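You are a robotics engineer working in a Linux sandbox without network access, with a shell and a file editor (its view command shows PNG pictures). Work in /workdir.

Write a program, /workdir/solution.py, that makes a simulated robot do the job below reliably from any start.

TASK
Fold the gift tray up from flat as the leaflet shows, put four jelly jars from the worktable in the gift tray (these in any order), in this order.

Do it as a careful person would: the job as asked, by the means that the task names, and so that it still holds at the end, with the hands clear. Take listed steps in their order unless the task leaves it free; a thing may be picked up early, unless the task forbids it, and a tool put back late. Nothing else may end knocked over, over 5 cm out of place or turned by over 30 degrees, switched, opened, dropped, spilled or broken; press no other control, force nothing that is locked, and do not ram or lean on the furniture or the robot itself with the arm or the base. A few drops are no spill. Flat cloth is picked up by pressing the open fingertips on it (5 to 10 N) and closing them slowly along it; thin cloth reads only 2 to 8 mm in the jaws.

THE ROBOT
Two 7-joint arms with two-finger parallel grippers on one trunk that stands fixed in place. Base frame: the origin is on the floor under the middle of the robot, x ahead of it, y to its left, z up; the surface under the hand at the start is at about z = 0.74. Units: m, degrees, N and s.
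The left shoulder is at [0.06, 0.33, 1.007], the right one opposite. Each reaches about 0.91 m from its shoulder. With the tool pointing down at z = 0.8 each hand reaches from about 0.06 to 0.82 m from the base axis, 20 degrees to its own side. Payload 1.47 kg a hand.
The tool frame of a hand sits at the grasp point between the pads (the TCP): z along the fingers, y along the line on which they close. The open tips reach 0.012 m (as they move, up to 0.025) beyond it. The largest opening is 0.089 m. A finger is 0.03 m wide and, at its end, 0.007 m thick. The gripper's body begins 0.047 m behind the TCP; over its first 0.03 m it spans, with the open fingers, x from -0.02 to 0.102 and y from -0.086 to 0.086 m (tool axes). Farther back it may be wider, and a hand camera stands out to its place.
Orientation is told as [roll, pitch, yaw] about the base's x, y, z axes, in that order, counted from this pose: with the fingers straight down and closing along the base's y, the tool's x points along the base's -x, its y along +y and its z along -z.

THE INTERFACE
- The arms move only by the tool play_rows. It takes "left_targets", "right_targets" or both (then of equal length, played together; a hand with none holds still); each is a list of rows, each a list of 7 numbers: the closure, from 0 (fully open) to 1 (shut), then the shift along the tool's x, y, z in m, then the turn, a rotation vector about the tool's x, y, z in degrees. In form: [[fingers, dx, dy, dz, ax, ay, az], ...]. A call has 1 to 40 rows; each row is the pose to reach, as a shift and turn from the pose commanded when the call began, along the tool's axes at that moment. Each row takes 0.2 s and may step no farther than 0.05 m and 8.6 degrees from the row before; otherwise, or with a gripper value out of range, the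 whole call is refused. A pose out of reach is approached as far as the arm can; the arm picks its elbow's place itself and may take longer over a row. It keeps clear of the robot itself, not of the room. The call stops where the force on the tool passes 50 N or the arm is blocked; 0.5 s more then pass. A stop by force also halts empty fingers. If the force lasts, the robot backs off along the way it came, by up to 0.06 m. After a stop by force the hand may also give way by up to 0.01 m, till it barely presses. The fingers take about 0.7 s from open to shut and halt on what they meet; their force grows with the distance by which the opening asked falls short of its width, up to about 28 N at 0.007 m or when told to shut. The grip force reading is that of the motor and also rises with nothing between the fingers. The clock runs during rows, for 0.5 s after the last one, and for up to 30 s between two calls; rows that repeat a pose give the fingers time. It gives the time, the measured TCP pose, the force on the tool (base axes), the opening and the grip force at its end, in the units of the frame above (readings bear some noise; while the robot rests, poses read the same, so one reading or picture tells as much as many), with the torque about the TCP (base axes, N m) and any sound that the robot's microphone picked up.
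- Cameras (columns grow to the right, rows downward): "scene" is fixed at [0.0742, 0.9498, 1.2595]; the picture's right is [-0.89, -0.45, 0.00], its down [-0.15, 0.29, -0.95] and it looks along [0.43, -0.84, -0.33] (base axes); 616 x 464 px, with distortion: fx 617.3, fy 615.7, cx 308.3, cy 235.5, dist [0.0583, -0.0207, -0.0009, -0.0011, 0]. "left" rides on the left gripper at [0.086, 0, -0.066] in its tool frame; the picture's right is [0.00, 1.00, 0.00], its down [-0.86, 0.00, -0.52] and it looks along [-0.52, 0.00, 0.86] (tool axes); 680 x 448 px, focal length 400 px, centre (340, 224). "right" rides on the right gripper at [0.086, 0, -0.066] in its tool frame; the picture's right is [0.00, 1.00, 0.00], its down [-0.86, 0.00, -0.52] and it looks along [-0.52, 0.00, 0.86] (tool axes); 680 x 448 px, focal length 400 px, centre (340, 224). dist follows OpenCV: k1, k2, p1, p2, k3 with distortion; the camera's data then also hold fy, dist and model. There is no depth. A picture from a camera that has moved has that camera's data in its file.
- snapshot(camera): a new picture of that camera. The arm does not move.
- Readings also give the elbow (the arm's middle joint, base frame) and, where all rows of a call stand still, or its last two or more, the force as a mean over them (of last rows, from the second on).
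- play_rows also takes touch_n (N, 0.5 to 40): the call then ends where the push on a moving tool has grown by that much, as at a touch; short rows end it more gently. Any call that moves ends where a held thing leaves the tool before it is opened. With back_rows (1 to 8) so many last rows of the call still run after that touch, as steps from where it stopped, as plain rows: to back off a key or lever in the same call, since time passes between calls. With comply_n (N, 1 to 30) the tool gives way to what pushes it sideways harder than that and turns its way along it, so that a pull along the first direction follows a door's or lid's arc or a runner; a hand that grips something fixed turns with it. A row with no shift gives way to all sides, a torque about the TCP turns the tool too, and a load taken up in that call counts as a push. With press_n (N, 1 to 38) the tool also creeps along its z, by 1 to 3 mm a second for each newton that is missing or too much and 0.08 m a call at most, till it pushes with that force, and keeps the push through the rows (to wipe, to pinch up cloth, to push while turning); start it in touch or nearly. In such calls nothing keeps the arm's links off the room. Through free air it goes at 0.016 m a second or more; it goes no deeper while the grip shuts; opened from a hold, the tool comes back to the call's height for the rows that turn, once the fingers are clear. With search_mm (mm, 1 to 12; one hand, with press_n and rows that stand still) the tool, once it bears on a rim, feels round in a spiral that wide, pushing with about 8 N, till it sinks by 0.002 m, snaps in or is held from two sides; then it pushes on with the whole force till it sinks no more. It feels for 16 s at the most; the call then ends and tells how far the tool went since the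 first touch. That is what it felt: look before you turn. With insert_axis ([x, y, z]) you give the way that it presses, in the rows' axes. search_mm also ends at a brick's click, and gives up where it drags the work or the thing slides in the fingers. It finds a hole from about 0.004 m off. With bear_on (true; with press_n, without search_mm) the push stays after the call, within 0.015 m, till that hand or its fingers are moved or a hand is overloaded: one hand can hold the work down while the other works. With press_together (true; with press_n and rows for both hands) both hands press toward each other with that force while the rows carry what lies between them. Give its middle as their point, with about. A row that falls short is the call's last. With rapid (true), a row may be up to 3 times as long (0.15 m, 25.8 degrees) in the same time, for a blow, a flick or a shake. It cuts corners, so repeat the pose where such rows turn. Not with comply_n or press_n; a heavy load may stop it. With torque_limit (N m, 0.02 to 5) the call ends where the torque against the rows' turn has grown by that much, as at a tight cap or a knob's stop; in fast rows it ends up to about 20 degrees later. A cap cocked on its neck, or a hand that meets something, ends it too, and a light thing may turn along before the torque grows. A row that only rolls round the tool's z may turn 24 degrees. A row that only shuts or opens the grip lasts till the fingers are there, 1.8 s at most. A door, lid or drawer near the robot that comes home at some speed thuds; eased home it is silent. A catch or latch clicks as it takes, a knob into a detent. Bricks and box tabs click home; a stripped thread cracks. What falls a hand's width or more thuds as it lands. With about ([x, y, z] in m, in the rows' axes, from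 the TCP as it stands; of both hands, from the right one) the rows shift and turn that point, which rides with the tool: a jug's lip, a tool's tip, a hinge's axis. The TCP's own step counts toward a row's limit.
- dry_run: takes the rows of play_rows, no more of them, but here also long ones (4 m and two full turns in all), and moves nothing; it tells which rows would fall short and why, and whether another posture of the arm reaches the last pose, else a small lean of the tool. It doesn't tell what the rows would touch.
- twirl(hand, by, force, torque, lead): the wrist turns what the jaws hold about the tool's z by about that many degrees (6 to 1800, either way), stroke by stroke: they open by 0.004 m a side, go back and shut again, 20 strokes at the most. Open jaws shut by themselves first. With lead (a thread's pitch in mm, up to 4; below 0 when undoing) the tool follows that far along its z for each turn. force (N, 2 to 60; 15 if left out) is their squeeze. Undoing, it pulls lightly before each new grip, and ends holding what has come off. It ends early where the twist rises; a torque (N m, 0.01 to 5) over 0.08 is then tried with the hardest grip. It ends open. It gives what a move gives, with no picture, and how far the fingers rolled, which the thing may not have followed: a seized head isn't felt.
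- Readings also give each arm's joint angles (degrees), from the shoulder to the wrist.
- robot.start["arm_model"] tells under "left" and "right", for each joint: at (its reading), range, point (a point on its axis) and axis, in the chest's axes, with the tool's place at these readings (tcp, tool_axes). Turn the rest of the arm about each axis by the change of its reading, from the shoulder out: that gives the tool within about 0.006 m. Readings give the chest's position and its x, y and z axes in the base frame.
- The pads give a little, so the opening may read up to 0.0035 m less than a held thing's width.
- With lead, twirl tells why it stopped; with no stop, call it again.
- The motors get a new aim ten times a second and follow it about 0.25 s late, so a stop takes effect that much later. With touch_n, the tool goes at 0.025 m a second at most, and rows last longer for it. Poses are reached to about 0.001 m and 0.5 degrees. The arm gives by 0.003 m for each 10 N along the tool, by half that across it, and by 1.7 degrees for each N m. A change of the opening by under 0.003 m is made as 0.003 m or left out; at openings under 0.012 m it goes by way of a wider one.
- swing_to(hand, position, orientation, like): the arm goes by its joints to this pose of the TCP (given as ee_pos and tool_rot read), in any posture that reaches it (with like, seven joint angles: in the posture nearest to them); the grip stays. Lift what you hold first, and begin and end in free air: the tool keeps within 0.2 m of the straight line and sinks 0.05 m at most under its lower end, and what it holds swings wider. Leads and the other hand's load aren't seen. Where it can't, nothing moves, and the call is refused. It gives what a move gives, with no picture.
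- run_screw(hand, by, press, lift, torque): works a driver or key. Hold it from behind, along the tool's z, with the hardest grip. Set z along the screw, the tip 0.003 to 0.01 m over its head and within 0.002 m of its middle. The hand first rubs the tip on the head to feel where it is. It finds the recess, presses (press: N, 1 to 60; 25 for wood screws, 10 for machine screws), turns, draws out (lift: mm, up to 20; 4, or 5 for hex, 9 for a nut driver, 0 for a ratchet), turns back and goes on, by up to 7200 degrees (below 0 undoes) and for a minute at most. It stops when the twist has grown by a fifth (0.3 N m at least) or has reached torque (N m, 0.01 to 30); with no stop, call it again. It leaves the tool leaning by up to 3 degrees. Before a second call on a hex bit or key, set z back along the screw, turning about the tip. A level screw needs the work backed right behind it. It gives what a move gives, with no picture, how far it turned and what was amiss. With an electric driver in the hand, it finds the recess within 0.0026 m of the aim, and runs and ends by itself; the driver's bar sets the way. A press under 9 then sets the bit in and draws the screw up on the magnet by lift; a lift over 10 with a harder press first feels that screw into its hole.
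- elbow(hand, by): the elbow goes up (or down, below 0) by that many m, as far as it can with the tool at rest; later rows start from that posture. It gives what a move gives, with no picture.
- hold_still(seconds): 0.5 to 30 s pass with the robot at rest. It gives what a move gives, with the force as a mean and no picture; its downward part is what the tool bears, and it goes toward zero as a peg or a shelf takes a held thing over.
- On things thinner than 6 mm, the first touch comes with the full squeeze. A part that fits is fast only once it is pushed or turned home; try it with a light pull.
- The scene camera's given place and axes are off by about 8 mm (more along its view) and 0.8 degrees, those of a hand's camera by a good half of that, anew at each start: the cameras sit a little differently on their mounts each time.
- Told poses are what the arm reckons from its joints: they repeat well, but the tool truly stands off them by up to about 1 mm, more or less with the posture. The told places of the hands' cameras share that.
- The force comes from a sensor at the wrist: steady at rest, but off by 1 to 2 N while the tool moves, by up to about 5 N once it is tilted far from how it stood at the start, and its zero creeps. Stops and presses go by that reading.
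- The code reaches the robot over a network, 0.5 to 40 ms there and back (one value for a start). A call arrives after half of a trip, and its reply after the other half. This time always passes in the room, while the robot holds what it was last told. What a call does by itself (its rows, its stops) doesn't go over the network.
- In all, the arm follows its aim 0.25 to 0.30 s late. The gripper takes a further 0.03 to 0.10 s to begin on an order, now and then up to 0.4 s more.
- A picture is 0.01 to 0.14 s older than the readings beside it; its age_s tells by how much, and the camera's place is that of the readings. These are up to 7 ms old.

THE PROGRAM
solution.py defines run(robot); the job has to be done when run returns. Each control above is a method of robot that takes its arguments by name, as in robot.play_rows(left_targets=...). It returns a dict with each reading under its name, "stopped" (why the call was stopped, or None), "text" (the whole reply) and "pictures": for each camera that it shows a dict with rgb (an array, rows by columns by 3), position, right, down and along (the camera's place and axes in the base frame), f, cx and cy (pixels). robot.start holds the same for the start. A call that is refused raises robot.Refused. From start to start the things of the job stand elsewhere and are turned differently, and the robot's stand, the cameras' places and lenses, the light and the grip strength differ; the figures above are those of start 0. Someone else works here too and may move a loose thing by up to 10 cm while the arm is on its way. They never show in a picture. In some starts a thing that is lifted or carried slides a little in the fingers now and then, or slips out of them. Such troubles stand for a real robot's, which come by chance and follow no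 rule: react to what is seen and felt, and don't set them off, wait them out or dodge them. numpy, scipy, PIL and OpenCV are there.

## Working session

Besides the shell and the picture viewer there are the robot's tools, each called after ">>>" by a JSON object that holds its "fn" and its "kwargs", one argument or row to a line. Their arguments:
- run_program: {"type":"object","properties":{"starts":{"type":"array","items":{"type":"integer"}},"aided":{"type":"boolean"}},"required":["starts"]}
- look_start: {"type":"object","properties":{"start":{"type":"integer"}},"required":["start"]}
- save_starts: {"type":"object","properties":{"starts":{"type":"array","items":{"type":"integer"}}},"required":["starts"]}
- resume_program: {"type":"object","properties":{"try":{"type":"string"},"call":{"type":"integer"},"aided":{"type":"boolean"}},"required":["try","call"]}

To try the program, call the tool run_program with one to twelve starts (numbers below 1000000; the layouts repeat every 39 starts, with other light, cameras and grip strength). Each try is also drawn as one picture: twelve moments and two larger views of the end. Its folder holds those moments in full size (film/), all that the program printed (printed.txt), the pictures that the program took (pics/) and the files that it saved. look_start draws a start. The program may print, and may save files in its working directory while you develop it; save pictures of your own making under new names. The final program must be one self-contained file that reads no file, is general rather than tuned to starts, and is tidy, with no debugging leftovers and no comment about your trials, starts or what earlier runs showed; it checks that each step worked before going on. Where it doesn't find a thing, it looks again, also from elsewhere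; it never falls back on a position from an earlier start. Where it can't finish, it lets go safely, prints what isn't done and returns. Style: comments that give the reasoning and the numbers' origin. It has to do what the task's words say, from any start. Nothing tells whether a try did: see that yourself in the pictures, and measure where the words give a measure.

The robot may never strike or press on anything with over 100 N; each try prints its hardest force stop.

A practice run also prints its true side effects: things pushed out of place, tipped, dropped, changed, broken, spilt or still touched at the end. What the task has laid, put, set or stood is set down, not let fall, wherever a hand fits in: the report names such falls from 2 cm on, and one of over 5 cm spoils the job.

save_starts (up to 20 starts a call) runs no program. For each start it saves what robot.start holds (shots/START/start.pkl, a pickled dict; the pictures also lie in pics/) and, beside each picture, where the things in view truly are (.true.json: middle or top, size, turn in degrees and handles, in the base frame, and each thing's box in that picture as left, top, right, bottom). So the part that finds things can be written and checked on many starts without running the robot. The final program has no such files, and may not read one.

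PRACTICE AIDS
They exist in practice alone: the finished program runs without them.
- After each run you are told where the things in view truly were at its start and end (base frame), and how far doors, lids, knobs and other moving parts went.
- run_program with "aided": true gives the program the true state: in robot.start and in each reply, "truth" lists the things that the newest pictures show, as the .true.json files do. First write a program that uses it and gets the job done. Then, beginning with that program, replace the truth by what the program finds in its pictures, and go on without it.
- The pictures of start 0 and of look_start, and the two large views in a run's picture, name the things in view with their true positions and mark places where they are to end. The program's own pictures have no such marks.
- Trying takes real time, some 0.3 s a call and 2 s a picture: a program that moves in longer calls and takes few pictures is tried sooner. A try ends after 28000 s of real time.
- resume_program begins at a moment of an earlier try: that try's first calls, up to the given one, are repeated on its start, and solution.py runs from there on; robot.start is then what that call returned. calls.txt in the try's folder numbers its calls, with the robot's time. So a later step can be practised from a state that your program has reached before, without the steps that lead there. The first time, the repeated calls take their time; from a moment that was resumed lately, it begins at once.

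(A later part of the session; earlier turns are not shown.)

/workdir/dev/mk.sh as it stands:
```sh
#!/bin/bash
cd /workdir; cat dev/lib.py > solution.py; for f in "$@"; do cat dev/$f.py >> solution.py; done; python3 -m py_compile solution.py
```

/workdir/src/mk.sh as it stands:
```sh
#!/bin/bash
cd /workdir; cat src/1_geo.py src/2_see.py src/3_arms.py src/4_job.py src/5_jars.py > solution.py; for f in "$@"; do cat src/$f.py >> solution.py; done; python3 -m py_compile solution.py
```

```bash
cd /workdir; cut -c1-150 runs/035*/log.txt
```

```text
   . 311 r 0.96/398 sb32 y9 t1.0(+0 +0 +0.0) w-87 e--89 e-+90 w+90 e+-88 e++90 o-53 t-46/48 i-2 o+90 t+94 i+86
roll_end['right'] 311-325 t=752 ->True o0.0271
  heard 328 click, click
press_tabs['right'] 325-329 t=758 ->None o0.0000
   . 331 r 0.96/189 sb32 y10 t1.1(+0 +1 +0.1) w-88 e--89 e-+90 w+91 e+-88/90 e++90 o-89 t-94/91 i-86 o+90 t+94 i+86
fold_end['right'] 309-331 t=759 ->None sb32 y10 t1.1(+0 +1 +0.1) w-88 e--89 e-+90 w+91 e+-88/90 e++90 o-90 t-94/91 i-86 o+90 t+94 i+86
   . 338 l 0.98/333 sb30 y11 t1.1(-0 +1 +0.1) w-91 e--89 e-+90 w+89 e+-88/90 e++90 o-90 t-94/91 i-86 o+90 t+93 i+86
  ! 343 slide l [] in row 3 (left hand): the held thing left the tool; the comman [-0.3, -0.1, -0.6]
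   . 346 l 0.98/331 sb100 y9 t0.3(-0 +1 +0.3) w-91 e--89 e-+90 w+88 e+-88/90 e++90 o-91 t-93/91 i-86/88 o+90 t+92 i+87
   . spot 348 1.00/157 sb100 y9 t0.4(-0 +1 +0.4) w-90 e
count_jars 346 []
survey 348 [[0.766, -0.113], [0.771, 0.189], [0.777, 0.022], [0.783, 0.095]]
pick['right'] 356-362 t=825 ->True o0.0396
   . spot 364 1.00/66 sb100 y8 t0.3(-0 +0 +0.3) w-90 e
set_in['right'] 362-366 t=832 ->None o0.0396
   . spot 370 1.00/159 sb100 y9 t0.4(-0 +1 +0.4) w-90 e
count_jars 368 [[0.034, 0.041]]
pick['left'] 372-378 t=852 ->True o0.0396
   . spot 380 0.99/69 sb100 y10 t0.5(+0 +2 +0.5) w-90 
set_in['left'] 378-382 t=860 ->None o0.0396
   . spot 386 0.95/148 sb100 y10 t0.4(-0 +2 +0.4) w-90 
count_jars 384 [[0.033, -0.042], [0.034, 0.041]]
pick['left'] 386-392 t=874 ->True o0.0396
   . spot 394 0.80/78 sb100 y9 t0.3(-0 +1 +0.3) w-90 e
set_in['left'] 392-396 t=881 ->None o0.0396
   . spot 400 0.95/150 sb100 y9 t0.4(+0 +1 +0.4) w-90 e
count_jars 398 [[-0.017, 0.043], [0.033, -0.041], [0.034, 0.042]]
pick['left'] 400-406 t=895 ->True o0.0396
   . spot 408 0.77/72 sb100 y9 t0.3(-1 +1 +0.3) w-90 e
set_in['left'] 406-410 t=902 ->None o0.0396
   . spot 414 0.94/149 sb100 y9 t0.5(+0 +1 +0.5) w-90 e
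count_jars 412 [[-0.018, -0.041], [-0.017, 0.043], [0.032, -0.041], [0.034, 0.042]]
```

```bash
cd /workdir && src/mk.sh dbg
```

```text
(no output)
```

>>> {"fn": "run_program", "kwargs": {
  "starts": [36,34,21,33,12,4,19,1,2,3,5,7],
  "aided": true
}}

```text
start 36: the program ran to its end; ended at 354 s after 158 calls; force stops 0; side effects: none; picture: runs/036_start36/film.png
truly, at the start (base frame, m): gift tray middle [0.596, 0.195, 0.741], turned -104.0 degrees; jelly jar middle [0.798, -0.01, 0.768], turned -94.0 degrees; gift tray inside top [0.6, 0.194, 0.743], turned -104.0 degrees; jelly jar middle [0.745, 0.154, 0.768], turned -100.0 degrees; jelly jar middle [0.76, 0.056, 0.768], turned -71.0 degrees; jelly jar middle [0.809, 0.177, 0.768], turned -83.0 degrees; gift tray right inner wall middle [0.548, 0.007, 0.741], turned to 0.0 degrees (shut 90.0, open 0.0); gift tray right wall top middle [0.555, 0.036, 0.741], turned to 0.0 degrees (shut 90.0, open 0.0); gift tray right front ear middle [0.474, 0.088, 0.741], turned to 0.0 degrees (shut 90.0, open 0.0); gift tray right outer wall middle [0.563, 0.064, 0.741], turned to 0.0 degrees (shut 90.0, open 0.0); gift tray front wall middle [0.505, 0.218, 0.741], turned to 0.0 degrees (shut 90.0, open 0.0); gift tray right back ear middle [0.652, 0.042, 0.741], turned to 0.0 degrees (shut 90.0, open 0.0); gift tray left front ear middle [0.54, 0.348, 0.741], turned to 0.0 degrees (shut 90.0, open 0.0); chew tower leaflet middle [0.681, -0.37, 0.873], turned 90.0 degrees; gift tray left outer wall middle [0.629, 0.326, 0.741], turned to 0.0 degrees (shut 90.0, open 0.0); gift tray left wall top middle [0.636, 0.355, 0.741], turned to 0.0 degrees (shut 90.0, open 0.0)
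truly, at the end (base frame, m): gift tray middle [0.409, 0.015, 0.741], turned -88.0 degrees; jelly jar middle [0.798, -0.01, 0.768], turned -94.0 degrees; gift tray inside top [0.413, 0.015, 0.743], turned -88.0 degrees; jelly jar middle [0.745, 0.154, 0.768], turned -100.0 degrees; jelly jar middle [0.76, 0.056, 0.768], turned -71.0 degrees; jelly jar middle [0.809, 0.177, 0.768], turned -83.0 degrees; gift tray left inner wall middle [0.403, 0.209, 0.742], turned to -0.0 degrees (shut 90.0, open 0.0); gift tray right inner wall middle [0.415, -0.179, 0.742], turned to -0.0 degrees (shut 90.0, open 0.0); gift tray left wall top middle [0.404, 0.18, 0.742], turned to -0.0 degrees (shut 90.0, open 0.0); gift tray right wall top middle [0.414, -0.15, 0.742], turned to -0.0 degrees (shut 90.0, open 0.0); gift tray left back ear middle [0.482, 0.152, 0.764], turned to -0.2 degrees (shut 90.0, open 0.0); gift tray right back ear middle [0.491, -0.117, 0.764], turned to 0.2 degrees (shut 90.0, open 0.0); gift tray right front ear middle [0.33, -0.115, 0.768], turned to -39.0 degrees (shut 90.0, open 0.0); gift tray left front ear middle [0.322, 0.14, 0.768], turned to -39.0 degrees (shut 90.0, open 0.0); gift tray left outer wall middle [0.405, 0.15, 0.742], turned to 0.2 degrees (shut 90.0, open 0.0); gift tray right outer wall middle [0.413, -0.12, 0.742], turned to 0.2 degrees (shut 90.0, open 0.0)
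truly, parts that move: gift tray right inner wall turns from 90 (shut) to 0 (open) degrees: 0 at the start, 0 to 0 on the way, -0 at the end; gift tray right wall top turns from 90 (shut) to 0 (open) degrees: 0 at the start, 0 to 0 on the way, -0 at the end; gift tray right front ear turns from 90 (shut) to 0 (open) degrees: 0 at the start, -68.9 to 0 on the way, -39 at the end; gift tray right outer wall turns from 90 (shut) to 0 (open) degrees: 0 at the start, 0 to 1.2 on the way, 0.2 at the end; gift tray front wall turns from 90 (shut) to 0 (open) degrees: 0 at the start, 0 to 157.8 on the way, 94.3 at the end; gift tray right back ear turns from 90 (shut) to 0 (open) degrees: 0 at the start, 0 to 0.2 on the way, 0.2 at the end; gift tray left front ear turns from 90 (shut) to 0 (open) degrees: 0 at the start, -68.9 to 0 on the way, -39 at the end; gift tray left outer wall turns from 90 (shut) to 0 (open) degrees: 0 at the start, 0 to 4 on the way, 0.2 at the end
Stopped: a long wall does not stay up. Not done: fold the long walls up; fold the ears in; roll the ends over and lock them; slide the tray back; put the jars in. Jars in the tray: 0 of 4.
END 158 calls; odd: ['130 approach r [] ', '135 approach r [] ', '140 approach r [] ', '145 approach r [] ', '150 approach r [] ']

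start 34: the program ran to its end; ended at 975 s after 406 calls; force stops 0; side effects: none; picture: runs/036_start34/film.png
truly, at the start (base frame, m): gift tray middle [0.524, -0.144, 0.741], turned -114.0 degrees; jelly jar middle [0.727, 0.03, 0.768], turned -76.0 degrees; gift tray inside top [0.528, -0.146, 0.743], turned -114.0 degrees; jelly jar middle [0.735, -0.135, 0.768], turned -99.0 degrees; jelly jar middle [0.731, -0.041, 0.768], turned -121.0 degrees; jelly jar middle [0.7, -0.207, 0.768], turned -126.0 degrees; gift tray left front ear middle [0.495, 0.016, 0.741], turned to 0.0 degrees (shut 90.0, open 0.0); gift tray right front ear middle [0.386, -0.23, 0.741], turned to 0.0 degrees (shut 90.0, open 0.0); gift tray left inner wall middle [0.603, 0.033, 0.741], turned to 0.0 degrees (shut 90.0, open 0.0); gift tray right outer wall middle [0.47, -0.268, 0.741], turned to 0.0 degrees (shut 90.0, open 0.0); gift tray left wall top middle [0.591, 0.007, 0.741], turned to 0.0 degrees (shut 90.0, open 0.0); gift tray right wall top middle [0.458, -0.295, 0.741], turned to 0.0 degrees (shut 90.0, open 0.0); gift tray front wall middle [0.439, -0.106, 0.741], turned to 0.0 degrees (shut 90.0, open 0.0); gift tray right inner wall middle [0.446, -0.322, 0.741], turned to 0.0 degrees (shut 90.0, open 0.0); gift tray left outer wall middle [0.579, -0.021, 0.741], turned to 0.0 degrees (shut 90.0, open 0.0); gift tray right back ear middle [0.554, -0.304, 0.741], turned to 0.0 degrees (shut 90.0, open 0.0)
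truly, at the end (base frame, m): gift tray middle [0.471, 0.008, 0.741], turned -90.0 degrees; jelly jar middle [0.502, 0.051, 0.771], turned -147.0 degrees; gift tray inside top [0.475, 0.008, 0.743], turned -90.0 degrees; jelly jar middle [0.501, -0.034, 0.771], turned -22.0 degrees; jelly jar middle [0.45, 0.051, 0.771], turned -135.0 degrees; jelly jar middle [0.452, -0.034, 0.771], turned -105.0 degrees; gift tray right wall top middle [0.471, -0.097, 0.794], turned to 93.5 degrees (shut 90.0, open 0.0); gift tray left wall top middle [0.471, 0.114, 0.794], turned to 94.0 degrees (shut 90.0, open 0.0); gift tray left front ear middle [0.434, 0.114, 0.767], turned to 89.6 degrees (shut 90.0, open 0.0); gift tray right outer wall middle [0.471, -0.1, 0.768], turned to 89.5 degrees (shut 90.0, open 0.0); gift tray left outer wall middle [0.471, 0.117, 0.768], turned to 89.5 degrees (shut 90.0, open 0.0); gift tray right inner wall middle [0.471, -0.093, 0.768], turned to 85.7 degrees (shut 90.0, open 0.0); gift tray left inner wall middle [0.471, 0.11, 0.768], turned to 85.2 degrees (shut 90.0, open 0.0); gift tray left back ear middle [0.508, 0.113, 0.767], turned to 89.6 degrees (shut 90.0, open 0.0); gift tray front wall middle [0.404, 0.009, 0.768], turned to 89.4 degrees (shut 90.0, open 0.0); gift tray back wall middle [0.538, 0.008, 0.768], turned to 89.9 degrees (shut 90.0, open 0.0)
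truly, parts that move: gift tray left front ear turns from 90 (shut) to 0 (open) degrees: 0 at the start, -65.1 to 152.5 on the way, 89.6 at the end; gift tray right front ear turns from 90 (shut) to 0 (open) degrees: 0 at the start, -65.1 to 147.7 on the way, 89.6 at the end; gift tray left inner wall turns from 90 (shut) to 0 (open) degrees: 0 at the start, 0 to 108.5 on the way, 85.2 at the end; gift tray right outer wall turns from 90 (shut) to 0 (open) degrees: 0 at the start, 0 to 90.5 on the way, 89.5 at the end; gift tray left wall top turns from 90 (shut) to 0 (open) degrees: 0 at the start, 0 to 99.1 on the way, 94 at the end; gift tray right wall top turns from 90 (shut) to 0 (open) degrees: 0 at the start, 0 to 98.6 on the way, 93.5 at the end; gift tray front wall turns from 90 (shut) to 0 (open) degrees: 0 at the start, 0 to 156.6 on the way, 89.4 at the end; gift tray right inner wall turns from 90 (shut) to 0 (open) degrees: 0 at the start, 0 to 100 on the way, 85.7 at the end
END 406 calls; odd: ['138 approach r [] ', '143 approach r [] ', '148 approach r [] ']

start 21: the program ran to its end; ended at 1029 s after 414 calls; force stops 0; side effects: none; picture: runs/036_start21/film.png
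truly, at the start (base frame, m): gift tray middle [0.617, 0.134, 0.741], turned -94.0 degrees; jelly jar middle [0.823, 0.139, 0.768], turned -122.0 degrees; gift tray inside top [0.621, 0.134, 0.743], turned -94.0 degrees; jelly jar middle [0.819, -0.039, 0.768], turned -78.0 degrees; jelly jar middle [0.854, 0.059, 0.768], turned -63.0 degrees; jelly jar middle [0.89, 0.212, 0.768], turned -76.0 degrees; gift tray right front ear middle [0.515, 0.007, 0.741], turned to 0.0 degrees (shut 90.0, open 0.0); gift tray right inner wall middle [0.603, -0.059, 0.741], turned to 0.0 degrees (shut 90.0, open 0.0); gift tray right wall top middle [0.605, -0.03, 0.741], turned to 0.0 degrees (shut 90.0, open 0.0); gift tray right outer wall middle [0.607, 0.0, 0.741], turned to 0.0 degrees (shut 90.0, open 0.0); gift tray left front ear middle [0.535, 0.275, 0.741], turned to 0.0 degrees (shut 90.0, open 0.0); gift tray front wall middle [0.524, 0.141, 0.741], turned to 0.0 degrees (shut 90.0, open 0.0); gift tray right back ear middle [0.698, -0.007, 0.741], turned to 0.0 degrees (shut 90.0, open 0.0); gift tray left outer wall middle [0.626, 0.269, 0.741], turned to 0.0 degrees (shut 90.0, open 0.0); gift tray left wall top middle [0.629, 0.299, 0.741], turned to 0.0 degrees (shut 90.0, open 0.0); gift tray left inner wall middle [0.631, 0.328, 0.741], turned to 0.0 degrees (shut 90.0, open 0.0)
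truly, at the end (base frame, m): gift tray middle [0.574, 0.011, 0.741], turned -90.0 degrees; jelly jar middle [0.606, 0.052, 0.771], turned -90.0 degrees; gift tray inside top [0.578, 0.01, 0.743], turned -90.0 degrees; jelly jar middle [0.604, -0.032, 0.771], turned -113.0 degrees; jelly jar middle [0.554, 0.053, 0.771], turned -54.0 degrees; jelly jar middle [0.555, -0.032, 0.771], turned -73.0 degrees; gift tray left wall top middle [0.574, 0.116, 0.795], turned to 84.8 degrees (shut 90.0, open 0.0); gift tray right wall top middle [0.573, -0.095, 0.794], turned to 92.2 degrees (shut 90.0, open 0.0); gift tray left front ear middle [0.537, 0.116, 0.767], turned to 89.6 degrees (shut 90.0, open 0.0); gift tray right front ear middle [0.536, -0.094, 0.767], turned to 89.6 degrees (shut 90.0, open 0.0); gift tray left outer wall middle [0.574, 0.119, 0.768], turned to 89.5 degrees (shut 90.0, open 0.0); gift tray right outer wall middle [0.573, -0.098, 0.768], turned to 89.5 degrees (shut 90.0, open 0.0); gift tray left inner wall middle [0.574, 0.112, 0.769], turned to 94.4 degrees (shut 90.0, open 0.0); gift tray right inner wall middle [0.573, -0.091, 0.768], turned to 87.0 degrees (shut 90.0, open 0.0); chew tower leaflet middle [0.781, -0.37, 0.873], turned 90.0 degrees; gift tray front wall middle [0.507, 0.011, 0.768], turned to 89.4 degrees (shut 90.0, open 0.0)
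truly, parts that move: gift tray right front ear turns from 90 (shut) to 0 (open) degrees: 0 at the start, -68 to 149 on the way, 89.6 at the end; gift tray right inner wall turns from 90 (shut) to 0 (open) degrees: 0 at the start, 0 to 99.4 on the way, 87 at the end; gift tray right wall top turns from 90 (shut) to 0 (open) degrees: 0 at the start, 0 to 98.5 on the way, 92.2 at the end; gift tray right outer wall turns from 90 (shut) to 0 (open) degrees: 0 at the start, 0 to 90.5 on the way, 89.5 at the end; gift tray left front ear turns from 90 (shut) to 0 (open) degrees: 0 at the start, -68 to 150.7 on the way, 89.6 at the end; gift tray front wall turns from 90 (shut) to 0 (open) degrees: 0 at the start, 0 to 157.5 on the way, 89.4 at the end; gift tray right back ear turns from 90 (shut) to 0 (open) degrees: 0 at the start, -77.1 to 148.5 on the way, 89.6 at the end; gift tray left outer wall turns from 90 (shut) to 0 (open) degrees: 0 at the start, 0 to 90.5 on the way, 89.5 at the end
END 414 calls; odd: ['135 approach r [] ', '286 roll_end r [] ']

start 33: the program ran to its end; ended at 983 s after 401 calls; force stops 0; side effects: tower leaflet was pushed out of place; picture: runs/036_start33/film.png
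truly, at the start (base frame, m): gift tray middle [0.639, 0.189, 0.741], turned -105.0 degrees; jelly jar middle [0.832, -0.042, 0.768], turned -123.0 degrees; gift tray inside top [0.643, 0.188, 0.743], turned -105.0 degrees; jelly jar middle [0.867, 0.164, 0.768], turned -115.0 degrees; jelly jar middle [0.869, 0.238, 0.768], turned -96.0 degrees; jelly jar middle [0.881, 0.073, 0.768], turned -92.0 degrees; gift tray front wall middle [0.549, 0.213, 0.741], turned to 0.0 degrees (shut 90.0, open 0.0); gift tray right inner wall middle [0.587, 0.001, 0.741], turned to 0.0 degrees (shut 90.0, open 0.0); gift tray right wall top middle [0.595, 0.03, 0.741], turned to 0.0 degrees (shut 90.0, open 0.0); gift tray right front ear middle [0.515, 0.083, 0.741], turned to 0.0 degrees (shut 90.0, open 0.0); gift tray left front ear middle [0.586, 0.343, 0.741], turned to 0.0 degrees (shut 90.0, open 0.0); gift tray right outer wall middle [0.603, 0.058, 0.741], turned to 0.0 degrees (shut 90.0, open 0.0); gift tray right back ear middle [0.692, 0.035, 0.741], turned to 0.0 degrees (shut 90.0, open 0.0); gift tray left outer wall middle [0.675, 0.319, 0.741], turned to 0.0 degrees (shut 90.0, open 0.0); gift tray left wall top middle [0.683, 0.348, 0.741], turned to 0.0 degrees (shut 90.0, open 0.0)
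truly, at the end (base frame, m): gift tray middle [0.574, 0.012, 0.741], turned -91.0 degrees; jelly jar middle [0.604, 0.055, 0.771], turned -114.0 degrees; gift tray inside top [0.578, 0.012, 0.743], turned -91.0 degrees; jelly jar middle [0.605, -0.031, 0.771], turned -95.0 degrees; jelly jar middle [0.555, 0.056, 0.771], turned -86.0 degrees; jelly jar middle [0.554, -0.03, 0.771], turned -118.0 degrees; gift tray left wall top middle [0.575, 0.117, 0.795], turned to 89.0 degrees (shut 90.0, open 0.0); gift tray right wall top middle [0.573, -0.093, 0.795], turned to 89.2 degrees (shut 90.0, open 0.0); gift tray left outer wall middle [0.575, 0.121, 0.768], turned to 89.5 degrees (shut 90.0, open 0.0); gift tray right outer wall middle [0.573, -0.096, 0.768], turned to 89.5 degrees (shut 90.0, open 0.0); gift tray left inner wall middle [0.575, 0.114, 0.769], turned to 90.3 degrees (shut 90.0, open 0.0); gift tray right inner wall middle [0.573, -0.089, 0.769], turned to 90.0 degrees (shut 90.0, open 0.0); gift tray left back ear middle [0.612, 0.117, 0.767], turned to 89.6 degrees (shut 90.0, open 0.0); gift tray right back ear middle [0.61, -0.093, 0.767], turned to 89.6 degrees (shut 90.0, open 0.0); gift tray front wall middle [0.507, 0.013, 0.768], turned to 89.4 degrees (shut 90.0, open 0.0); chew tower leaflet middle [0.812, -0.416, 0.873], turned 85.0 degrees
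truly, parts that move: gift tray front wall turns from 90 (shut) to 0 (open) degrees: 0 at the start, 0 to 156.5 on the way, 89.4 at the end; gift tray right inner wall turns from 90 (shut) to 0 (open) degrees: 0 at the start, 0 to 108.8 on the way, 90 at the end; gift tray right wall top turns from 90 (shut) to 0 (open) degrees: 0 at the start, 0 to 98.6 on the way, 89.2 at the end; gift tray right front ear turns from 90 (shut) to 0 (open) degrees: 0 at the start, -64.6 to 146.9 on the way, 89.6 at the end; gift tray left front ear turns from 90 (shut) to 0 (open) degrees: 0 at the start, -64.6 to 151.3 on the way, 89.6 at the end; gift tray right outer wall turns from 90 (shut) to 0 (open) degrees: 0 at the start, 0 to 90.5 on the way, 89.5 at the end; gift tray right back ear turns from 90 (shut) to 0 (open) degrees: 0 at the start, -75.7 to 145.6 on the way, 89.6 at the end; gift tray left outer wall turns from 90 (shut) to 0 (open) degrees: 0 at the start, 0 to 90.5 on the way, 89.5 at the end
END 401 calls; odd: ['128 approach r [] ', '133 approach r [] ', '138 approach r [] ']

start 12: the program ran to its end; ended at 974 s after 409 calls; force stops 0; side effects: none; picture: runs/036_start12/film.png
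truly, at the start (base frame, m): gift tray middle [0.576, -0.061, 0.741], turned -56.0 degrees; jelly jar middle [0.781, -0.068, 0.768], turned -99.0 degrees; gift tray inside top [0.579, -0.059, 0.743], turned -56.0 degrees; jelly jar middle [0.772, -0.214, 0.768], turned -96.0 degrees; jelly jar middle [0.772, 0.085, 0.768], turned -82.0 degrees; jelly jar middle [0.787, 0.016, 0.768], turned -111.0 degrees; gift tray right front ear middle [0.575, -0.224, 0.741], turned to 0.0 degrees (shut 90.0, open 0.0); gift tray right wall top middle [0.668, -0.198, 0.741], turned to 0.0 degrees (shut 90.0, open 0.0); gift tray right inner wall middle [0.685, -0.222, 0.741], turned to 0.0 degrees (shut 90.0, open 0.0); gift tray right outer wall middle [0.652, -0.173, 0.741], turned to 0.0 degrees (shut 90.0, open 0.0); gift tray front wall middle [0.499, -0.113, 0.741], turned to 0.0 degrees (shut 90.0, open 0.0); gift tray left inner wall middle [0.467, 0.1, 0.741], turned to 0.0 degrees (shut 90.0, open 0.0); gift tray left wall top middle [0.484, 0.075, 0.741], turned to 0.0 degrees (shut 90.0, open 0.0); gift tray left outer wall middle [0.5, 0.051, 0.741], turned to 0.0 degrees (shut 90.0, open 0.0); gift tray left back ear middle [0.577, 0.102, 0.741], turned to 0.0 degrees (shut 90.0, open 0.0); chew tower leaflet middle [0.731, -0.52, 0.873], turned 90.0 degrees
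truly, at the end (base frame, m): gift tray middle [0.524, 0.012, 0.741], turned -90.0 degrees; jelly jar middle [0.556, 0.053, 0.771], turned -38.0 degrees; gift tray inside top [0.528, 0.012, 0.743], turned -90.0 degrees; jelly jar middle [0.558, -0.031, 0.771], turned -100.0 degrees; jelly jar middle [0.505, 0.055, 0.771], turned -108.0 degrees; jelly jar middle [0.505, -0.031, 0.771], turned -97.0 degrees; gift tray left wall top middle [0.524, 0.117, 0.794], turned to 93.1 degrees (shut 90.0, open 0.0); gift tray right wall top middle [0.524, -0.093, 0.794], turned to 90.6 degrees (shut 90.0, open 0.0); gift tray right front ear middle [0.486, -0.093, 0.767], turned to 89.6 degrees (shut 90.0, open 0.0); gift tray left outer wall middle [0.524, 0.121, 0.768], turned to 89.5 degrees (shut 90.0, open 0.0); gift tray right outer wall middle [0.524, -0.096, 0.768], turned to 89.5 degrees (shut 90.0, open 0.0); gift tray left inner wall middle [0.524, 0.114, 0.768], turned to 86.1 degrees (shut 90.0, open 0.0); gift tray right inner wall middle [0.524, -0.089, 0.768], turned to 88.6 degrees (shut 90.0, open 0.0); gift tray left back ear middle [0.561, 0.117, 0.767], turned to 89.6 degrees (shut 90.0, open 0.0); gift tray right back ear middle [0.561, -0.093, 0.767], turned to 89.6 degrees (shut 90.0, open 0.0); gift tray front wall middle [0.457, 0.012, 0.768], turned to 89.4 degrees (shut 90.0, open 0.0)
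truly, parts that move: gift tray right front ear turns from 90 (shut) to 0 (open) degrees: 0 at the start, -68 to 147 on the way, 89.6 at the end; gift tray right wall top turns from 90 (shut) to 0 (open) degrees: 0 at the start, 0 to 98.7 on the way, 90.6 at the end; gift tray right inner wall turns from 90 (shut) to 0 (open) degrees: 0 at the start, 0 to 109.4 on the way, 88.6 at the end; gift tray right outer wall turns from 90 (shut) to 0 (open) degrees: 0 at the start, 0 to 90.5 on the way, 89.5 at the end; gift tray front wall turns from 90 (shut) to 0 (open) degrees: 0 at the start, 0 to 157.5 on the way, 89.4 at the end; gift tray left inner wall turns from 90 (shut) to 0 (open) degrees: 0 at the start, 0 to 99.3 on the way, 86.1 at the end; gift tray left wall top turns from 90 (shut) to 0 (open) degrees: 0 at the start, 0 to 99.3 on the way, 93.1 at the end; gift tray left outer wall turns from 90 (shut) to 0 (open) degrees: 0 at the start, 0 to 90.5 on the way, 89.5 at the end
END 409 calls; odd: []

start 4: the program ran to its end; ended at 361 s after 164 calls; force stops 0; side effects: none; picture: runs/036_start4/film.png
truly, at the start (base frame, m): gift tray middle [0.566, -0.028, 0.741], turned 63.0 degrees; jelly jar middle [0.741, 0.193, 0.768], turned -63.0 degrees; gift tray inside top [0.563, -0.026, 0.743], turned 63.0 degrees; jelly jar middle [0.806, 0.017, 0.768], turned -86.0 degrees; jelly jar middle [0.743, -0.112, 0.768], turned -71.0 degrees; jelly jar middle [0.785, 0.087, 0.768], turned -118.0 degrees; gift tray left back ear middle [0.423, -0.105, 0.741], turned to 0.0 degrees (shut 90.0, open 0.0); gift tray left wall top middle [0.491, -0.175, 0.741], turned to 0.0 degrees (shut 90.0, open 0.0); gift tray right back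 ear middle [0.546, 0.134, 0.741], turned to 0.0 degrees (shut 90.0, open 0.0); gift tray left outer wall middle [0.504, -0.148, 0.741], turned to 0.0 degrees (shut 90.0, open 0.0); gift tray left inner wall middle [0.477, -0.201, 0.741], turned to 0.0 degrees (shut 90.0, open 0.0); gift tray back wall middle [0.483, 0.015, 0.741], turned to 0.0 degrees (shut 90.0, open 0.0); gift tray left front ear middle [0.586, -0.19, 0.741], turned to 0.0 degrees (shut 90.0, open 0.0); gift tray right outer wall middle [0.628, 0.092, 0.741], turned to 0.0 degrees (shut 90.0, open 0.0); gift tray right wall top middle [0.642, 0.119, 0.741], turned to 0.0 degrees (shut 90.0, open 0.0); gift tray right inner wall middle [0.655, 0.145, 0.741], turned to 0.0 degrees (shut 90.0, open 0.0)
truly, at the end (base frame, m): gift tray middle [0.46, 0.015, 0.741], turned 94.0 degrees; jelly jar middle [0.741, 0.193, 0.768], turned -63.0 degrees; gift tray inside top [0.456, 0.015, 0.743], turned 94.0 degrees; jelly jar middle [0.806, 0.017, 0.768], turned -86.0 degrees; jelly jar middle [0.743, -0.112, 0.768], turned -71.0 degrees; jelly jar middle [0.785, 0.087, 0.768], turned -118.0 degrees; gift tray right inner wall middle [0.446, 0.209, 0.742], turned to -0.0 degrees (shut 90.0, open 0.0); gift tray left inner wall middle [0.473, -0.179, 0.742], turned to -0.0 degrees (shut 90.0, open 0.0); gift tray right wall top middle [0.448, 0.179, 0.742], turned to -0.0 degrees (shut 90.0, open 0.0); gift tray right front ear middle [0.528, 0.154, 0.764], turned to -0.1 degrees (shut 90.0, open 0.0); gift tray left wall top middle [0.471, -0.149, 0.742], turned to -0.0 degrees (shut 90.0, open 0.0); gift tray left back ear middle [0.386, -0.119, 0.768], turned to -37.2 degrees (shut 90.0, open 0.0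); gift tray right outer wall middle [0.45, 0.15, 0.742], turned to 0.2 degrees (shut 90.0, open 0.0); gift tray right back ear middle [0.368, 0.137, 0.768], turned to -37.2 degrees (shut 90.0, open 0.0); gift tray left front ear middle [0.546, -0.114, 0.764], turned to 0.2 degrees (shut 90.0, open 0.0); gift tray left outer wall middle [0.469, -0.12, 0.742], turned to 0.1 degrees (shut 90.0, open 0.0)
truly, parts that move: gift tray left back ear turns from 90 (shut) to 0 (open) degrees: 0 at the start, -66.1 to 0 on the way, -37.2 at the end; gift tray left wall top turns from 90 (shut) to 0 (open) degrees: 0 at the start, 0 to 0 on the way, -0 at the end; gift tray right back ear turns from 90 (shut) to 0 (open) degrees: 0 at the start, -66.1 to 0 on the way, -37.2 at the end; gift tray left outer wall turns from 90 (shut) to 0 (open) degrees: 0 at the start, 0 to 1.4 on the way, 0.1 at the end; gift tray left inner wall turns from 90 (shut) to 0 (open) degrees: 0 at the start, 0 to 0 on the way, -0 at the end; gift tray back wall turns from 90 (shut) to 0 (open) degrees: 0 at the start, 0 to 156.9 on the way, 93.8 at the end; gift tray left front ear turns from 90 (shut) to 0 (open) degrees: 0 at the start, 0 to 0.2 on the way, 0.2 at the end; gift tray right outer wall turns from 90 (shut) to 0 (open) degrees: 0 at the start, 0 to 4.1 on the way, 0.2 at the end
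Stopped: a long wall does not stay up. Not done: fold the long walls up; fold the ears in; roll the ends over and lock them; slide the tray back; put the jars in. Jars in the tray: 0 of 4.
END 164 calls; odd: ['136 approach r [] ', '141 approach r [] ', '146 approach r [] ', '151 approach r [] ', '156 approach r [] ']

start 19: the program ran to its end; ended at 32 s after 31 calls; force stops 0; side effects: none; picture: runs/036_start19/film.png
truly, at the start (base frame, m): gift tray middle [0.519, -0.031, 0.741], turned 118.0 degrees; jelly jar middle [0.715, 0.002, 0.768], turned -73.0 degrees; gift tray inside top [0.516, -0.032, 0.743], turned 118.0 degrees; jelly jar middle [0.758, 0.109, 0.768], turned -102.0 degrees; jelly jar middle [0.759, -0.075, 0.768], turned -89.0 degrees; jelly jar middle [0.743, -0.151, 0.768], turned -136.0 degrees; gift tray right inner wall middle [0.429, 0.141, 0.741], turned to 0.0 degrees (shut 90.0, open 0.0); gift tray right wall top middle [0.442, 0.115, 0.741], turned to 0.0 degrees (shut 90.0, open 0.0); gift tray right outer wall middle [0.456, 0.089, 0.741], turned to 0.0 degrees (shut 90.0, open 0.0); gift tray right front ear middle [0.538, 0.131, 0.741], turned to 0.0 degrees (shut 90.0, open 0.0); gift tray right back ear middle [0.375, 0.046, 0.741], turned to 0.0 degrees (shut 90.0, open 0.0); gift tray front wall middle [0.602, 0.013, 0.741], turned to 0.0 degrees (shut 90.0, open 0.0); gift tray left back ear middle [0.501, -0.192, 0.741], turned to 0.0 degrees (shut 90.0, open 0.0); gift tray back wall middle [0.437, -0.074, 0.741], turned to 0.0 degrees (shut 90.0, open 0.0); gift tray left outer wall middle [0.582, -0.15, 0.741], turned to 0.0 degrees (shut 90.0, open 0.0); gift tray left wall top middle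 [0.596, -0.176, 0.741], turned to 0.0 degrees (shut 90.0, open 0.0)
truly, at the end (base frame, m): gift tray middle [0.519, -0.031, 0.741], turned 118.0 degrees; jelly jar middle [0.715, 0.002, 0.768], turned -73.0 degrees; gift tray inside top [0.516, -0.032, 0.743], turned 118.0 degrees; jelly jar middle [0.758, 0.109, 0.768], turned -102.0 degrees; jelly jar middle [0.759, -0.075, 0.768], turned -89.0 degrees; jelly jar middle [0.743, -0.151, 0.768], turned -136.0 degrees; gift tray left back ear middle [0.501, -0.192, 0.741], turned to 0.0 degrees (shut 90.0, open 0.0); gift tray right inner wall middle [0.429, 0.141, 0.741], turned to 0.0 degrees (shut 90.0, open 0.0); gift tray right wall top middle [0.442, 0.115, 0.741], turned to 0.0 degrees (shut 90.0, open 0.0); gift tray left inner wall middle [0.61, -0.202, 0.741], turned to 0.0 degrees (shut 90.0, open 0.0); gift tray left wall top middle [0.596, -0.176, 0.741], turned to 0.0 degrees (shut 90.0, open 0.0); gift tray right front ear middle [0.538, 0.131, 0.741], turned to 0.0 degrees (shut 90.0, open 0.0); gift tray back wall middle [0.437, -0.074, 0.741], turned to 0.0 degrees (shut 90.0, open 0.0); gift tray left outer wall middle [0.582, -0.15, 0.741], turned to 0.0 degrees (shut 90.0, open 0.0); gift tray right outer wall middle [0.456, 0.089, 0.741], turned to 0.0 degrees (shut 90.0, open 0.0); gift tray right back ear middle [0.375, 0.046, 0.741], turned to 0.0 degrees (shut 90.0, open 0.0)
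truly, parts that move: gift tray right inner wall turns from 90 (shut) to 0 (open) degrees: 0 at the start, 0 to 0 on the way, 0 at the end; gift tray right wall top turns from 90 (shut) to 0 (open) degrees: 0 at the start, 0 to 0 on the way, 0 at the end; gift tray right outer wall turns from 90 (shut) to 0 (open) degrees: 0 at the start, 0 to 0 on the way, 0 at the end; gift tray right front ear turns from 90 (shut) to 0 (open) degrees: 0 at the start, 0 to 0 on the way, 0 at the end; gift tray right back ear turns from 90 (shut) to 0 (open) degrees: 0 at the start, 0 to 0 on the way, 0 at the end; gift tray front wall turns from 90 (shut) to 0 (open) degrees: 0 at the start, 0 to 0 on the way, 0 at the end; gift tray left back ear turns from 90 (shut) to 0 (open) degrees: 0 at the start, 0 to 0 on the way, 0 at the end; gift tray back wall turns from 90 (shut) to 0 (open) degrees: 0 at the start, 0 to 0 on the way, 0 at the end
Stopped: the tray is not to be made out. Not done: bring the blank to the edge; fold the long walls up; fold the ears in; roll the ends over and lock them; slide the tray back; put the jars in. Jars in the tray: 0 of 4.
END 31 calls; odd: []

start 1: the program ran to its end; ended at 331 s after 150 calls; force stops 0; side effects: none; picture: runs/036_start1/film.png
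truly, at the start (base frame, m): gift tray middle [0.492, -0.037, 0.741], turned -106.0 degrees; jelly jar middle [0.688, -0.103, 0.768], turned -102.0 degrees; gift tray inside top [0.495, -0.038, 0.743], turned -106.0 degrees; jelly jar middle [0.688, 0.149, 0.768], turned -113.0 degrees; jelly jar middle [0.704, -0.028, 0.768], turned -91.0 degrees; jelly jar middle [0.699, 0.041, 0.768], turned -82.0 degrees; gift tray left front ear middle [0.439, 0.117, 0.741], turned to 0.0 degrees (shut 90.0, open 0.0); gift tray left inner wall middle [0.544, 0.15, 0.741], turned to 0.0 degrees (shut 90.0, open 0.0); gift tray left wall top middle [0.536, 0.122, 0.741], turned to 0.0 degrees (shut 90.0, open 0.0); gift tray right wall top middle [0.447, -0.196, 0.741], turned to 0.0 degrees (shut 90.0, open 0.0); gift tray right inner wall middle [0.439, -0.224, 0.741], turned to 0.0 degrees (shut 90.0, open 0.0); gift tray right outer wall middle [0.455, -0.167, 0.741], turned to 0.0 degrees (shut 90.0, open 0.0); gift tray left outer wall middle [0.528, 0.093, 0.741], turned to 0.0 degrees (shut 90.0, open 0.0); gift tray right front ear middle [0.367, -0.142, 0.741], turned to 0.0 degrees (shut 90.0, open 0.0); gift tray right back ear middle [0.544, -0.191, 0.741], turned to 0.0 degrees (shut 90.0, open 0.0); gift tray front wall middle [0.402, -0.012, 0.741], turned to 0.0 degrees (shut 90.0, open 0.0)
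truly, at the end (base frame, m): gift tray middle [0.359, 0.013, 0.741], turned -87.0 degrees; jelly jar middle [0.688, -0.103, 0.768], turned -102.0 degrees; gift tray inside top [0.363, 0.013, 0.743], turned -87.0 degrees; jelly jar middle [0.688, 0.149, 0.768], turned -113.0 degrees; jelly jar middle [0.704, -0.028, 0.768], turned -91.0 degrees; jelly jar middle [0.699, 0.041, 0.768], turned -82.0 degrees; gift tray left inner wall middle [0.347, 0.207, 0.742], turned to -0.0 degrees (shut 90.0, open 0.0); gift tray right inner wall middle [0.37, -0.181, 0.742], turned to -0.0 degrees (shut 90.0, open 0.0); gift tray left wall top middle [0.349, 0.177, 0.742], turned to -0.0 degrees (shut 90.0, open 0.0); gift tray left back ear middle [0.428, 0.151, 0.764], turned to -0.1 degrees (shut 90.0, open 0.0); gift tray right wall top middle [0.368, -0.152, 0.742], turned to -0.0 degrees (shut 90.0, open 0.0); gift tray right front ear middle [0.283, -0.12, 0.768], turned to -37.7 degrees (shut 90.0, open 0.0); gift tray right back ear middle [0.444, -0.117, 0.764], turned to 0.2 degrees (shut 90.0, open 0.0); gift tray left outer wall middle [0.351, 0.147, 0.742], turned to 0.2 degrees (shut 90.0, open 0.0); gift tray left front ear middle [0.269, 0.136, 0.768], turned to -37.7 degrees (shut 90.0, open 0.0); gift tray right outer wall middle [0.366, -0.122, 0.742], turned to 0.2 degrees (shut 90.0, open 0.0)
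truly, parts that move: gift tray left front ear turns from 90 (shut) to 0 (open) degrees: 0 at the start, -66.9 to 0 on the way, -37.7 at the end; gift tray left inner wall turns from 90 (shut) to 0 (open) degrees: 0 at the start, 0 to 0 on the way, -0 at the end; gift tray left wall top turns from 90 (shut) to 0 (open) degrees: 0 at the start, 0 to 0 on the way, -0 at the end; gift tray right wall top turns from 90 (shut) to 0 (open) degrees: 0 at the start, 0 to 0 on the way, -0 at the end; gift tray right inner wall turns from 90 (shut) to 0 (open) degrees: 0 at the start, 0 to 0 on the way, -0 at the end; gift tray right outer wall turns from 90 (shut) to 0 (open) degrees: 0 at the start, 0 to 1.1 on the way, 0.2 at the end; gift tray left outer wall turns from 90 (shut) to 0 (open) degrees: 0 at the start, 0 to 3.8 on the way, 0.2 at the end; gift tray right front ear turns from 90 (shut) to 0 (open) degrees: 0 at the start, -66.9 to 0 on the way, -37.7 at the end
Stopped: a long wall does not stay up. Not done: fold the long walls up; fold the ears in; roll the ends over and lock them; slide the tray back; put the jars in. Jars in the tray: 0 of 4.
END 150 calls; odd: ['122 approach r [] ', '127 approach r [] ', '132 approach r [] ', '137 approach r [] ', '142 approach r [] ']

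start 2: the program ran to its end; ended at 47 s after 38 calls; force stops 0; side effects: none; picture: runs/036_start2/film.png
truly, at the start (base frame, m): gift tray middle [0.546, 0.044, 0.741], turned -106.0 degrees; jelly jar middle [0.735, -0.006, 0.768], turned -96.0 degrees; gift tray inside top [0.55, 0.043, 0.743], turned -106.0 degrees; jelly jar middle [0.778, -0.095, 0.768], turned -99.0 degrees; jelly jar middle [0.744, 0.087, 0.768], turned -101.0 degrees; jelly jar middle [0.725, -0.204, 0.768], turned -113.0 degrees; gift tray right inner wall middle [0.494, -0.142, 0.741], turned to 0.0 degrees (shut 90.0, open 0.0); gift tray left front ear middle [0.495, 0.199, 0.741], turned to 0.0 degrees (shut 90.0, open 0.0); gift tray right wall top middle [0.502, -0.114, 0.741], turned to 0.0 degrees (shut 90.0, open 0.0); gift tray right front ear middle [0.422, -0.06, 0.741], turned to 0.0 degrees (shut 90.0, open 0.0); gift tray right outer wall middle [0.51, -0.085, 0.741], turned to 0.0 degrees (shut 90.0, open 0.0); gift tray front wall middle [0.457, 0.07, 0.741], turned to 0.0 degrees (shut 90.0, open 0.0); gift tray left outer wall middle [0.583, 0.174, 0.741], turned to 0.0 degrees (shut 90.0, open 0.0); gift tray left wall top middle [0.591, 0.203, 0.741], turned to 0.0 degrees (shut 90.0, open 0.0); gift tray right back ear middle [0.598, -0.11, 0.741], turned to 0.0 degrees (shut 90.0, open 0.0); gift tray left inner wall middle [0.599, 0.231, 0.741], turned to 0.0 degrees (shut 90.0, open 0.0)
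truly, at the end (base frame, m): gift tray middle [0.427, 0.02, 0.741], turned -88.0 degrees; jelly jar middle [0.735, -0.006, 0.768], turned -96.0 degrees; gift tray inside top [0.431, 0.02, 0.743], turned -88.0 degrees; jelly jar middle [0.778, -0.095, 0.768], turned -99.0 degrees; jelly jar middle [0.744, 0.087, 0.768], turned -101.0 degrees; jelly jar middle [0.725, -0.204, 0.768], turned -113.0 degrees; gift tray left inner wall middle [0.422, 0.214, 0.742], turned to -0.0 degrees (shut 90.0, open 0.0); gift tray right inner wall middle [0.432, -0.174, 0.742], turned to -0.0 degrees (shut 90.0, open 0.0); gift tray left wall top middle [0.422, 0.185, 0.742], turned to -0.0 degrees (shut 90.0, open 0.0); gift tray right wall top middle [0.431, -0.145, 0.742], turned to -0.0 degrees (shut 90.0, open 0.0); gift tray left outer wall middle [0.423, 0.155, 0.742], turned to 0.0 degrees (shut 90.0, open 0.0); gift tray left front ear middle [0.331, 0.152, 0.742], turned to 0.0 degrees (shut 90.0, open 0.0); gift tray right outer wall middle [0.43, -0.115, 0.742], turned to 0.0 degrees (shut 90.0, open 0.0); gift tray left back ear middle [0.515, 0.157, 0.742], turned to 0.0 degrees (shut 90.0, open 0.0); gift tray right front ear middle [0.338, -0.117, 0.742], turned to 0.0 degrees (shut 90.0, open 0.0); gift tray right back ear middle [0.522, -0.112, 0.742], turned to 0.0 degrees (shut 90.0, open 0.0)
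truly, parts that move: gift tray right inner wall turns from 90 (shut) to 0 (open) degrees: 0 at the start, 0 to 0 on the way, -0 at the end; gift tray left front ear turns from 90 (shut) to 0 (open) degrees: 0 at the start, 0 to 0 on the way, 0 at the end; gift tray right wall top turns from 90 (shut) to 0 (open) degrees: 0 at the start, 0 to 0 on the way, -0 at the end; gift tray right front ear turns from 90 (shut) to 0 (open) degrees: 0 at the start, 0 to 0 on the way, 0 at the end; gift tray right outer wall turns from 90 (shut) to 0 (open) degrees: 0 at the start, 0 to 0 on the way, 0 at the end; gift tray front wall turns from 90 (shut) to 0 (open) degrees: 0 at the start, 0 to 0 on the way, 0 at the end; gift tray left outer wall turns from 90 (shut) to 0 (open) degrees: 0 at the start, 0 to 0 on the way, 0 at the end; gift tray left wall top turns from 90 (shut) to 0 (open) degrees: 0 at the start, 0 to 0 on the way, -0 at the end
Stopped: the tray is not to be made out. Not done: bring the blank to the edge; fold the long walls up; fold the ears in; roll the ends over and lock them; slide the tray back; put the jars in. Jars in the tray: 0 of 4.
END 38 calls; odd: []

start 3: the program ran to its end; ended at 900 s after 359 calls; force stops 0; side effects: none; picture: runs/036_start3/film.png
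truly, at the start (base frame, m): gift tray middle [0.585, 0.096, 0.741], turned -94.0 degrees; jelly jar middle [0.738, -0.049, 0.768], turned -84.0 degrees; gift tray inside top [0.589, 0.096, 0.743], turned -94.0 degrees; jelly jar middle [0.781, -0.139, 0.768], turned -127.0 degrees; jelly jar middle [0.752, 0.039, 0.768], turned -87.0 degrees; jelly jar middle [0.731, 0.108, 0.768], turned -90.0 degrees; gift tray right front ear middle [0.483, -0.031, 0.741], turned to 0.0 degrees (shut 90.0, open 0.0); gift tray right inner wall middle [0.57, -0.097, 0.741], turned to 0.0 degrees (shut 90.0, open 0.0); gift tray right wall top middle [0.573, -0.068, 0.741], turned to 0.0 degrees (shut 90.0, open 0.0); gift tray right outer wall middle [0.575, -0.038, 0.741], turned to 0.0 degrees (shut 90.0, open 0.0); gift tray left front ear middle [0.504, 0.237, 0.741], turned to 0.0 degrees (shut 90.0, open 0.0); gift tray right back ear middle [0.666, -0.045, 0.741], turned to 0.0 degrees (shut 90.0, open 0.0); gift tray front wall middle [0.492, 0.103, 0.741], turned to 0.0 degrees (shut 90.0, open 0.0); gift tray left outer wall middle [0.596, 0.231, 0.741], turned to 0.0 degrees (shut 90.0, open 0.0); gift tray left wall top middle [0.598, 0.261, 0.741], turned to 0.0 degrees (shut 90.0, open 0.0); gift tray left inner wall middle [0.6, 0.29, 0.741], turned to 0.0 degrees (shut 90.0, open 0.0)
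truly, at the end (base frame, m): gift tray middle [0.474, 0.011, 0.741], turned -90.0 degrees; jelly jar middle [0.507, 0.053, 0.771], turned -52.0 degrees; gift tray inside top [0.478, 0.011, 0.743], turned -90.0 degrees; jelly jar middle [0.506, -0.03, 0.771], turned -97.0 degrees; jelly jar middle [0.454, 0.052, 0.771], turned -74.0 degrees; jelly jar middle [0.454, -0.031, 0.771], turned -136.0 degrees; gift tray left wall top middle [0.474, 0.116, 0.794], turned to 93.1 degrees (shut 90.0, open 0.0); gift tray right wall top middle [0.474, -0.095, 0.794], turned to 92.7 degrees (shut 90.0, open 0.0); gift tray left outer wall middle [0.474, 0.119, 0.768], turned to 89.5 degrees (shut 90.0, open 0.0); gift tray right outer wall middle [0.474, -0.098, 0.768], turned to 89.5 degrees (shut 90.0, open 0.0); gift tray left inner wall middle [0.474, 0.112, 0.768], turned to 86.1 degrees (shut 90.0, open 0.0); gift tray right inner wall middle [0.474, -0.091, 0.768], turned to 86.6 degrees (shut 90.0, open 0.0); gift tray left back ear middle [0.511, 0.116, 0.767], turned to 89.6 degrees (shut 90.0, open 0.0); gift tray right back ear middle [0.511, -0.094, 0.767], turned to 89.6 degrees (shut 90.0, open 0.0); gift tray front wall middle [0.407, 0.011, 0.768], turned to 89.4 degrees (shut 90.0, open 0.0); chew tower leaflet middle [0.685, -0.469, 0.873], turned 89.0 degrees
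truly, parts that move: gift tray right front ear turns from 90 (shut) to 0 (open) degrees: 0 at the start, -66.2 to 148.4 on the way, 89.6 at the end; gift tray right inner wall turns from 90 (shut) to 0 (open) degrees: 0 at the start, 0 to 108.6 on the way, 86.6 at the end; gift tray right wall top turns from 90 (shut) to 0 (open) degrees: 0 at the start, 0 to 98.6 on the way, 92.7 at the end; gift tray right outer wall turns from 90 (shut) to 0 (open) degrees: 0 at the start, 0 to 90.5 on the way, 89.5 at the end; gift tray left front ear turns from 90 (shut) to 0 (open) degrees: 0 at the start, -66.2 to 148.2 on the way, 89.6 at the end; gift tray right back ear turns from 90 (shut) to 0 (open) degrees: 0 at the start, -64 to 147.4 on the way, 89.6 at the end; gift tray front wall turns from 90 (shut) to 0 (open) degrees: 0 at the start, 0 to 157 on the way, 89.4 at the end; gift tray left outer wall turns from 90 (shut) to 0 (open) degrees: 0 at the start, 0 to 90.5 on the way, 89.5 at the end
END 359 calls; odd: []

start 5: the program ran to its end; ended at 56 s after 45 calls; force stops 0; side effects: none; picture: runs/036_start5/film.png
truly, at the start (base frame, m): gift tray middle [0.578, 0.073, 0.741], turned -66.0 degrees; jelly jar middle [0.783, 0.042, 0.768], turned -102.0 degrees; gift tray inside top [0.581, 0.075, 0.743], turned -66.0 degrees; jelly jar middle [0.786, -0.122, 0.768], turned -92.0 degrees; jelly jar middle [0.803, 0.124, 0.768], turned -88.0 degrees; jelly jar middle [0.773, -0.038, 0.768], turned -89.0 degrees; gift tray left back ear middle [0.607, 0.233, 0.741], turned to 0.0 degrees (shut 90.0, open 0.0); gift tray left inner wall middle [0.499, 0.251, 0.741], turned to 0.0 degrees (shut 90.0, open 0.0); gift tray left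 wall top middle [0.511, 0.224, 0.741], turned to 0.0 degrees (shut 90.0, open 0.0); gift tray right front ear middle [0.548, -0.087, 0.741], turned to 0.0 degrees (shut 90.0, open 0.0); gift tray left outer wall middle [0.523, 0.197, 0.741], turned to 0.0 degrees (shut 90.0, open 0.0); gift tray front wall middle [0.492, 0.036, 0.741], turned to 0.0 degrees (shut 90.0, open 0.0); gift tray left front ear middle [0.439, 0.159, 0.741], turned to 0.0 degrees (shut 90.0, open 0.0); gift tray back wall middle [0.663, 0.111, 0.741], turned to 0.0 degrees (shut 90.0, open 0.0); gift tray right outer wall middle [0.632, -0.05, 0.741], turned to 0.0 degrees (shut 90.0, open 0.0); gift tray right wall top middle [0.644, -0.078, 0.741], turned to 0.0 degrees (shut 90.0, open 0.0)
truly, at the end (base frame, m): gift tray middle [0.482, 0.018, 0.741], turned -88.0 degrees; jelly jar middle [0.783, 0.042, 0.768], turned -102.0 degrees; gift tray inside top [0.486, 0.018, 0.743], turned -88.0 degrees; jelly jar middle [0.786, -0.122, 0.768], turned -92.0 degrees; jelly jar middle [0.803, 0.124, 0.768], turned -88.0 degrees; jelly jar middle [0.773, -0.038, 0.768], turned -89.0 degrees; gift tray left inner wall middle [0.476, 0.212, 0.742], turned to -0.0 degrees (shut 90.0, open 0.0); gift tray right inner wall middle [0.488, -0.177, 0.742], turned to -0.0 degrees (shut 90.0, open 0.0); gift tray left wall top middle [0.477, 0.182, 0.742], turned to -0.0 degrees (shut 90.0, open 0.0); gift tray right wall top middle [0.487, -0.147, 0.742], turned to -0.0 degrees (shut 90.0, open 0.0); gift tray left outer wall middle [0.478, 0.153, 0.742], turned to 0.0 degrees (shut 90.0, open 0.0); gift tray right outer wall middle [0.486, -0.117, 0.742], turned to 0.0 degrees (shut 90.0, open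 0.0); gift tray left front ear middle [0.386, 0.149, 0.742], turned to 0.0 degrees (shut 90.0, open 0.0); gift tray right front ear middle [0.394, -0.12, 0.742], turned to 0.0 degrees (shut 90.0, open 0.0); gift tray left back ear middle [0.569, 0.155, 0.742], turned to 0.0 degrees (shut 90.0, open 0.0); gift tray right back ear middle [0.578, -0.114, 0.742], turned to 0.0 degrees (shut 90.0, open 0.0)
truly, parts that move: gift tray left back ear turns from 90 (shut) to 0 (open) degrees: 0 at the start, 0 to 0 on the way, 0 at the end; gift tray left inner wall turns from 90 (shut) to 0 (open) degrees: 0 at the start, 0 to 0 on the way, -0 at the end; gift tray left wall top turns from 90 (shut) to 0 (open) degrees: 0 at the start, 0 to 0 on the way, -0 at the end; gift tray right front ear turns from 90 (shut) to 0 (open) degrees: 0 at the start, 0 to 0 on the way, 0 at the end; gift tray left outer wall turns from 90 (shut) to 0 (open) degrees: 0 at the start, 0 to 0 on the way, 0 at the end; gift tray front wall turns from 90 (shut) to 0 (open) degrees: 0 at the start, 0 to 0 on the way, 0 at the end; gift tray left front ear turns from 90 (shut) to 0 (open) degrees: 0 at the start, 0 to 0 on the way, 0 at the end; gift tray back wall turns from 90 (shut) to 0 (open) degrees: 0 at the start, 0 to 0 on the way, 0 at the end
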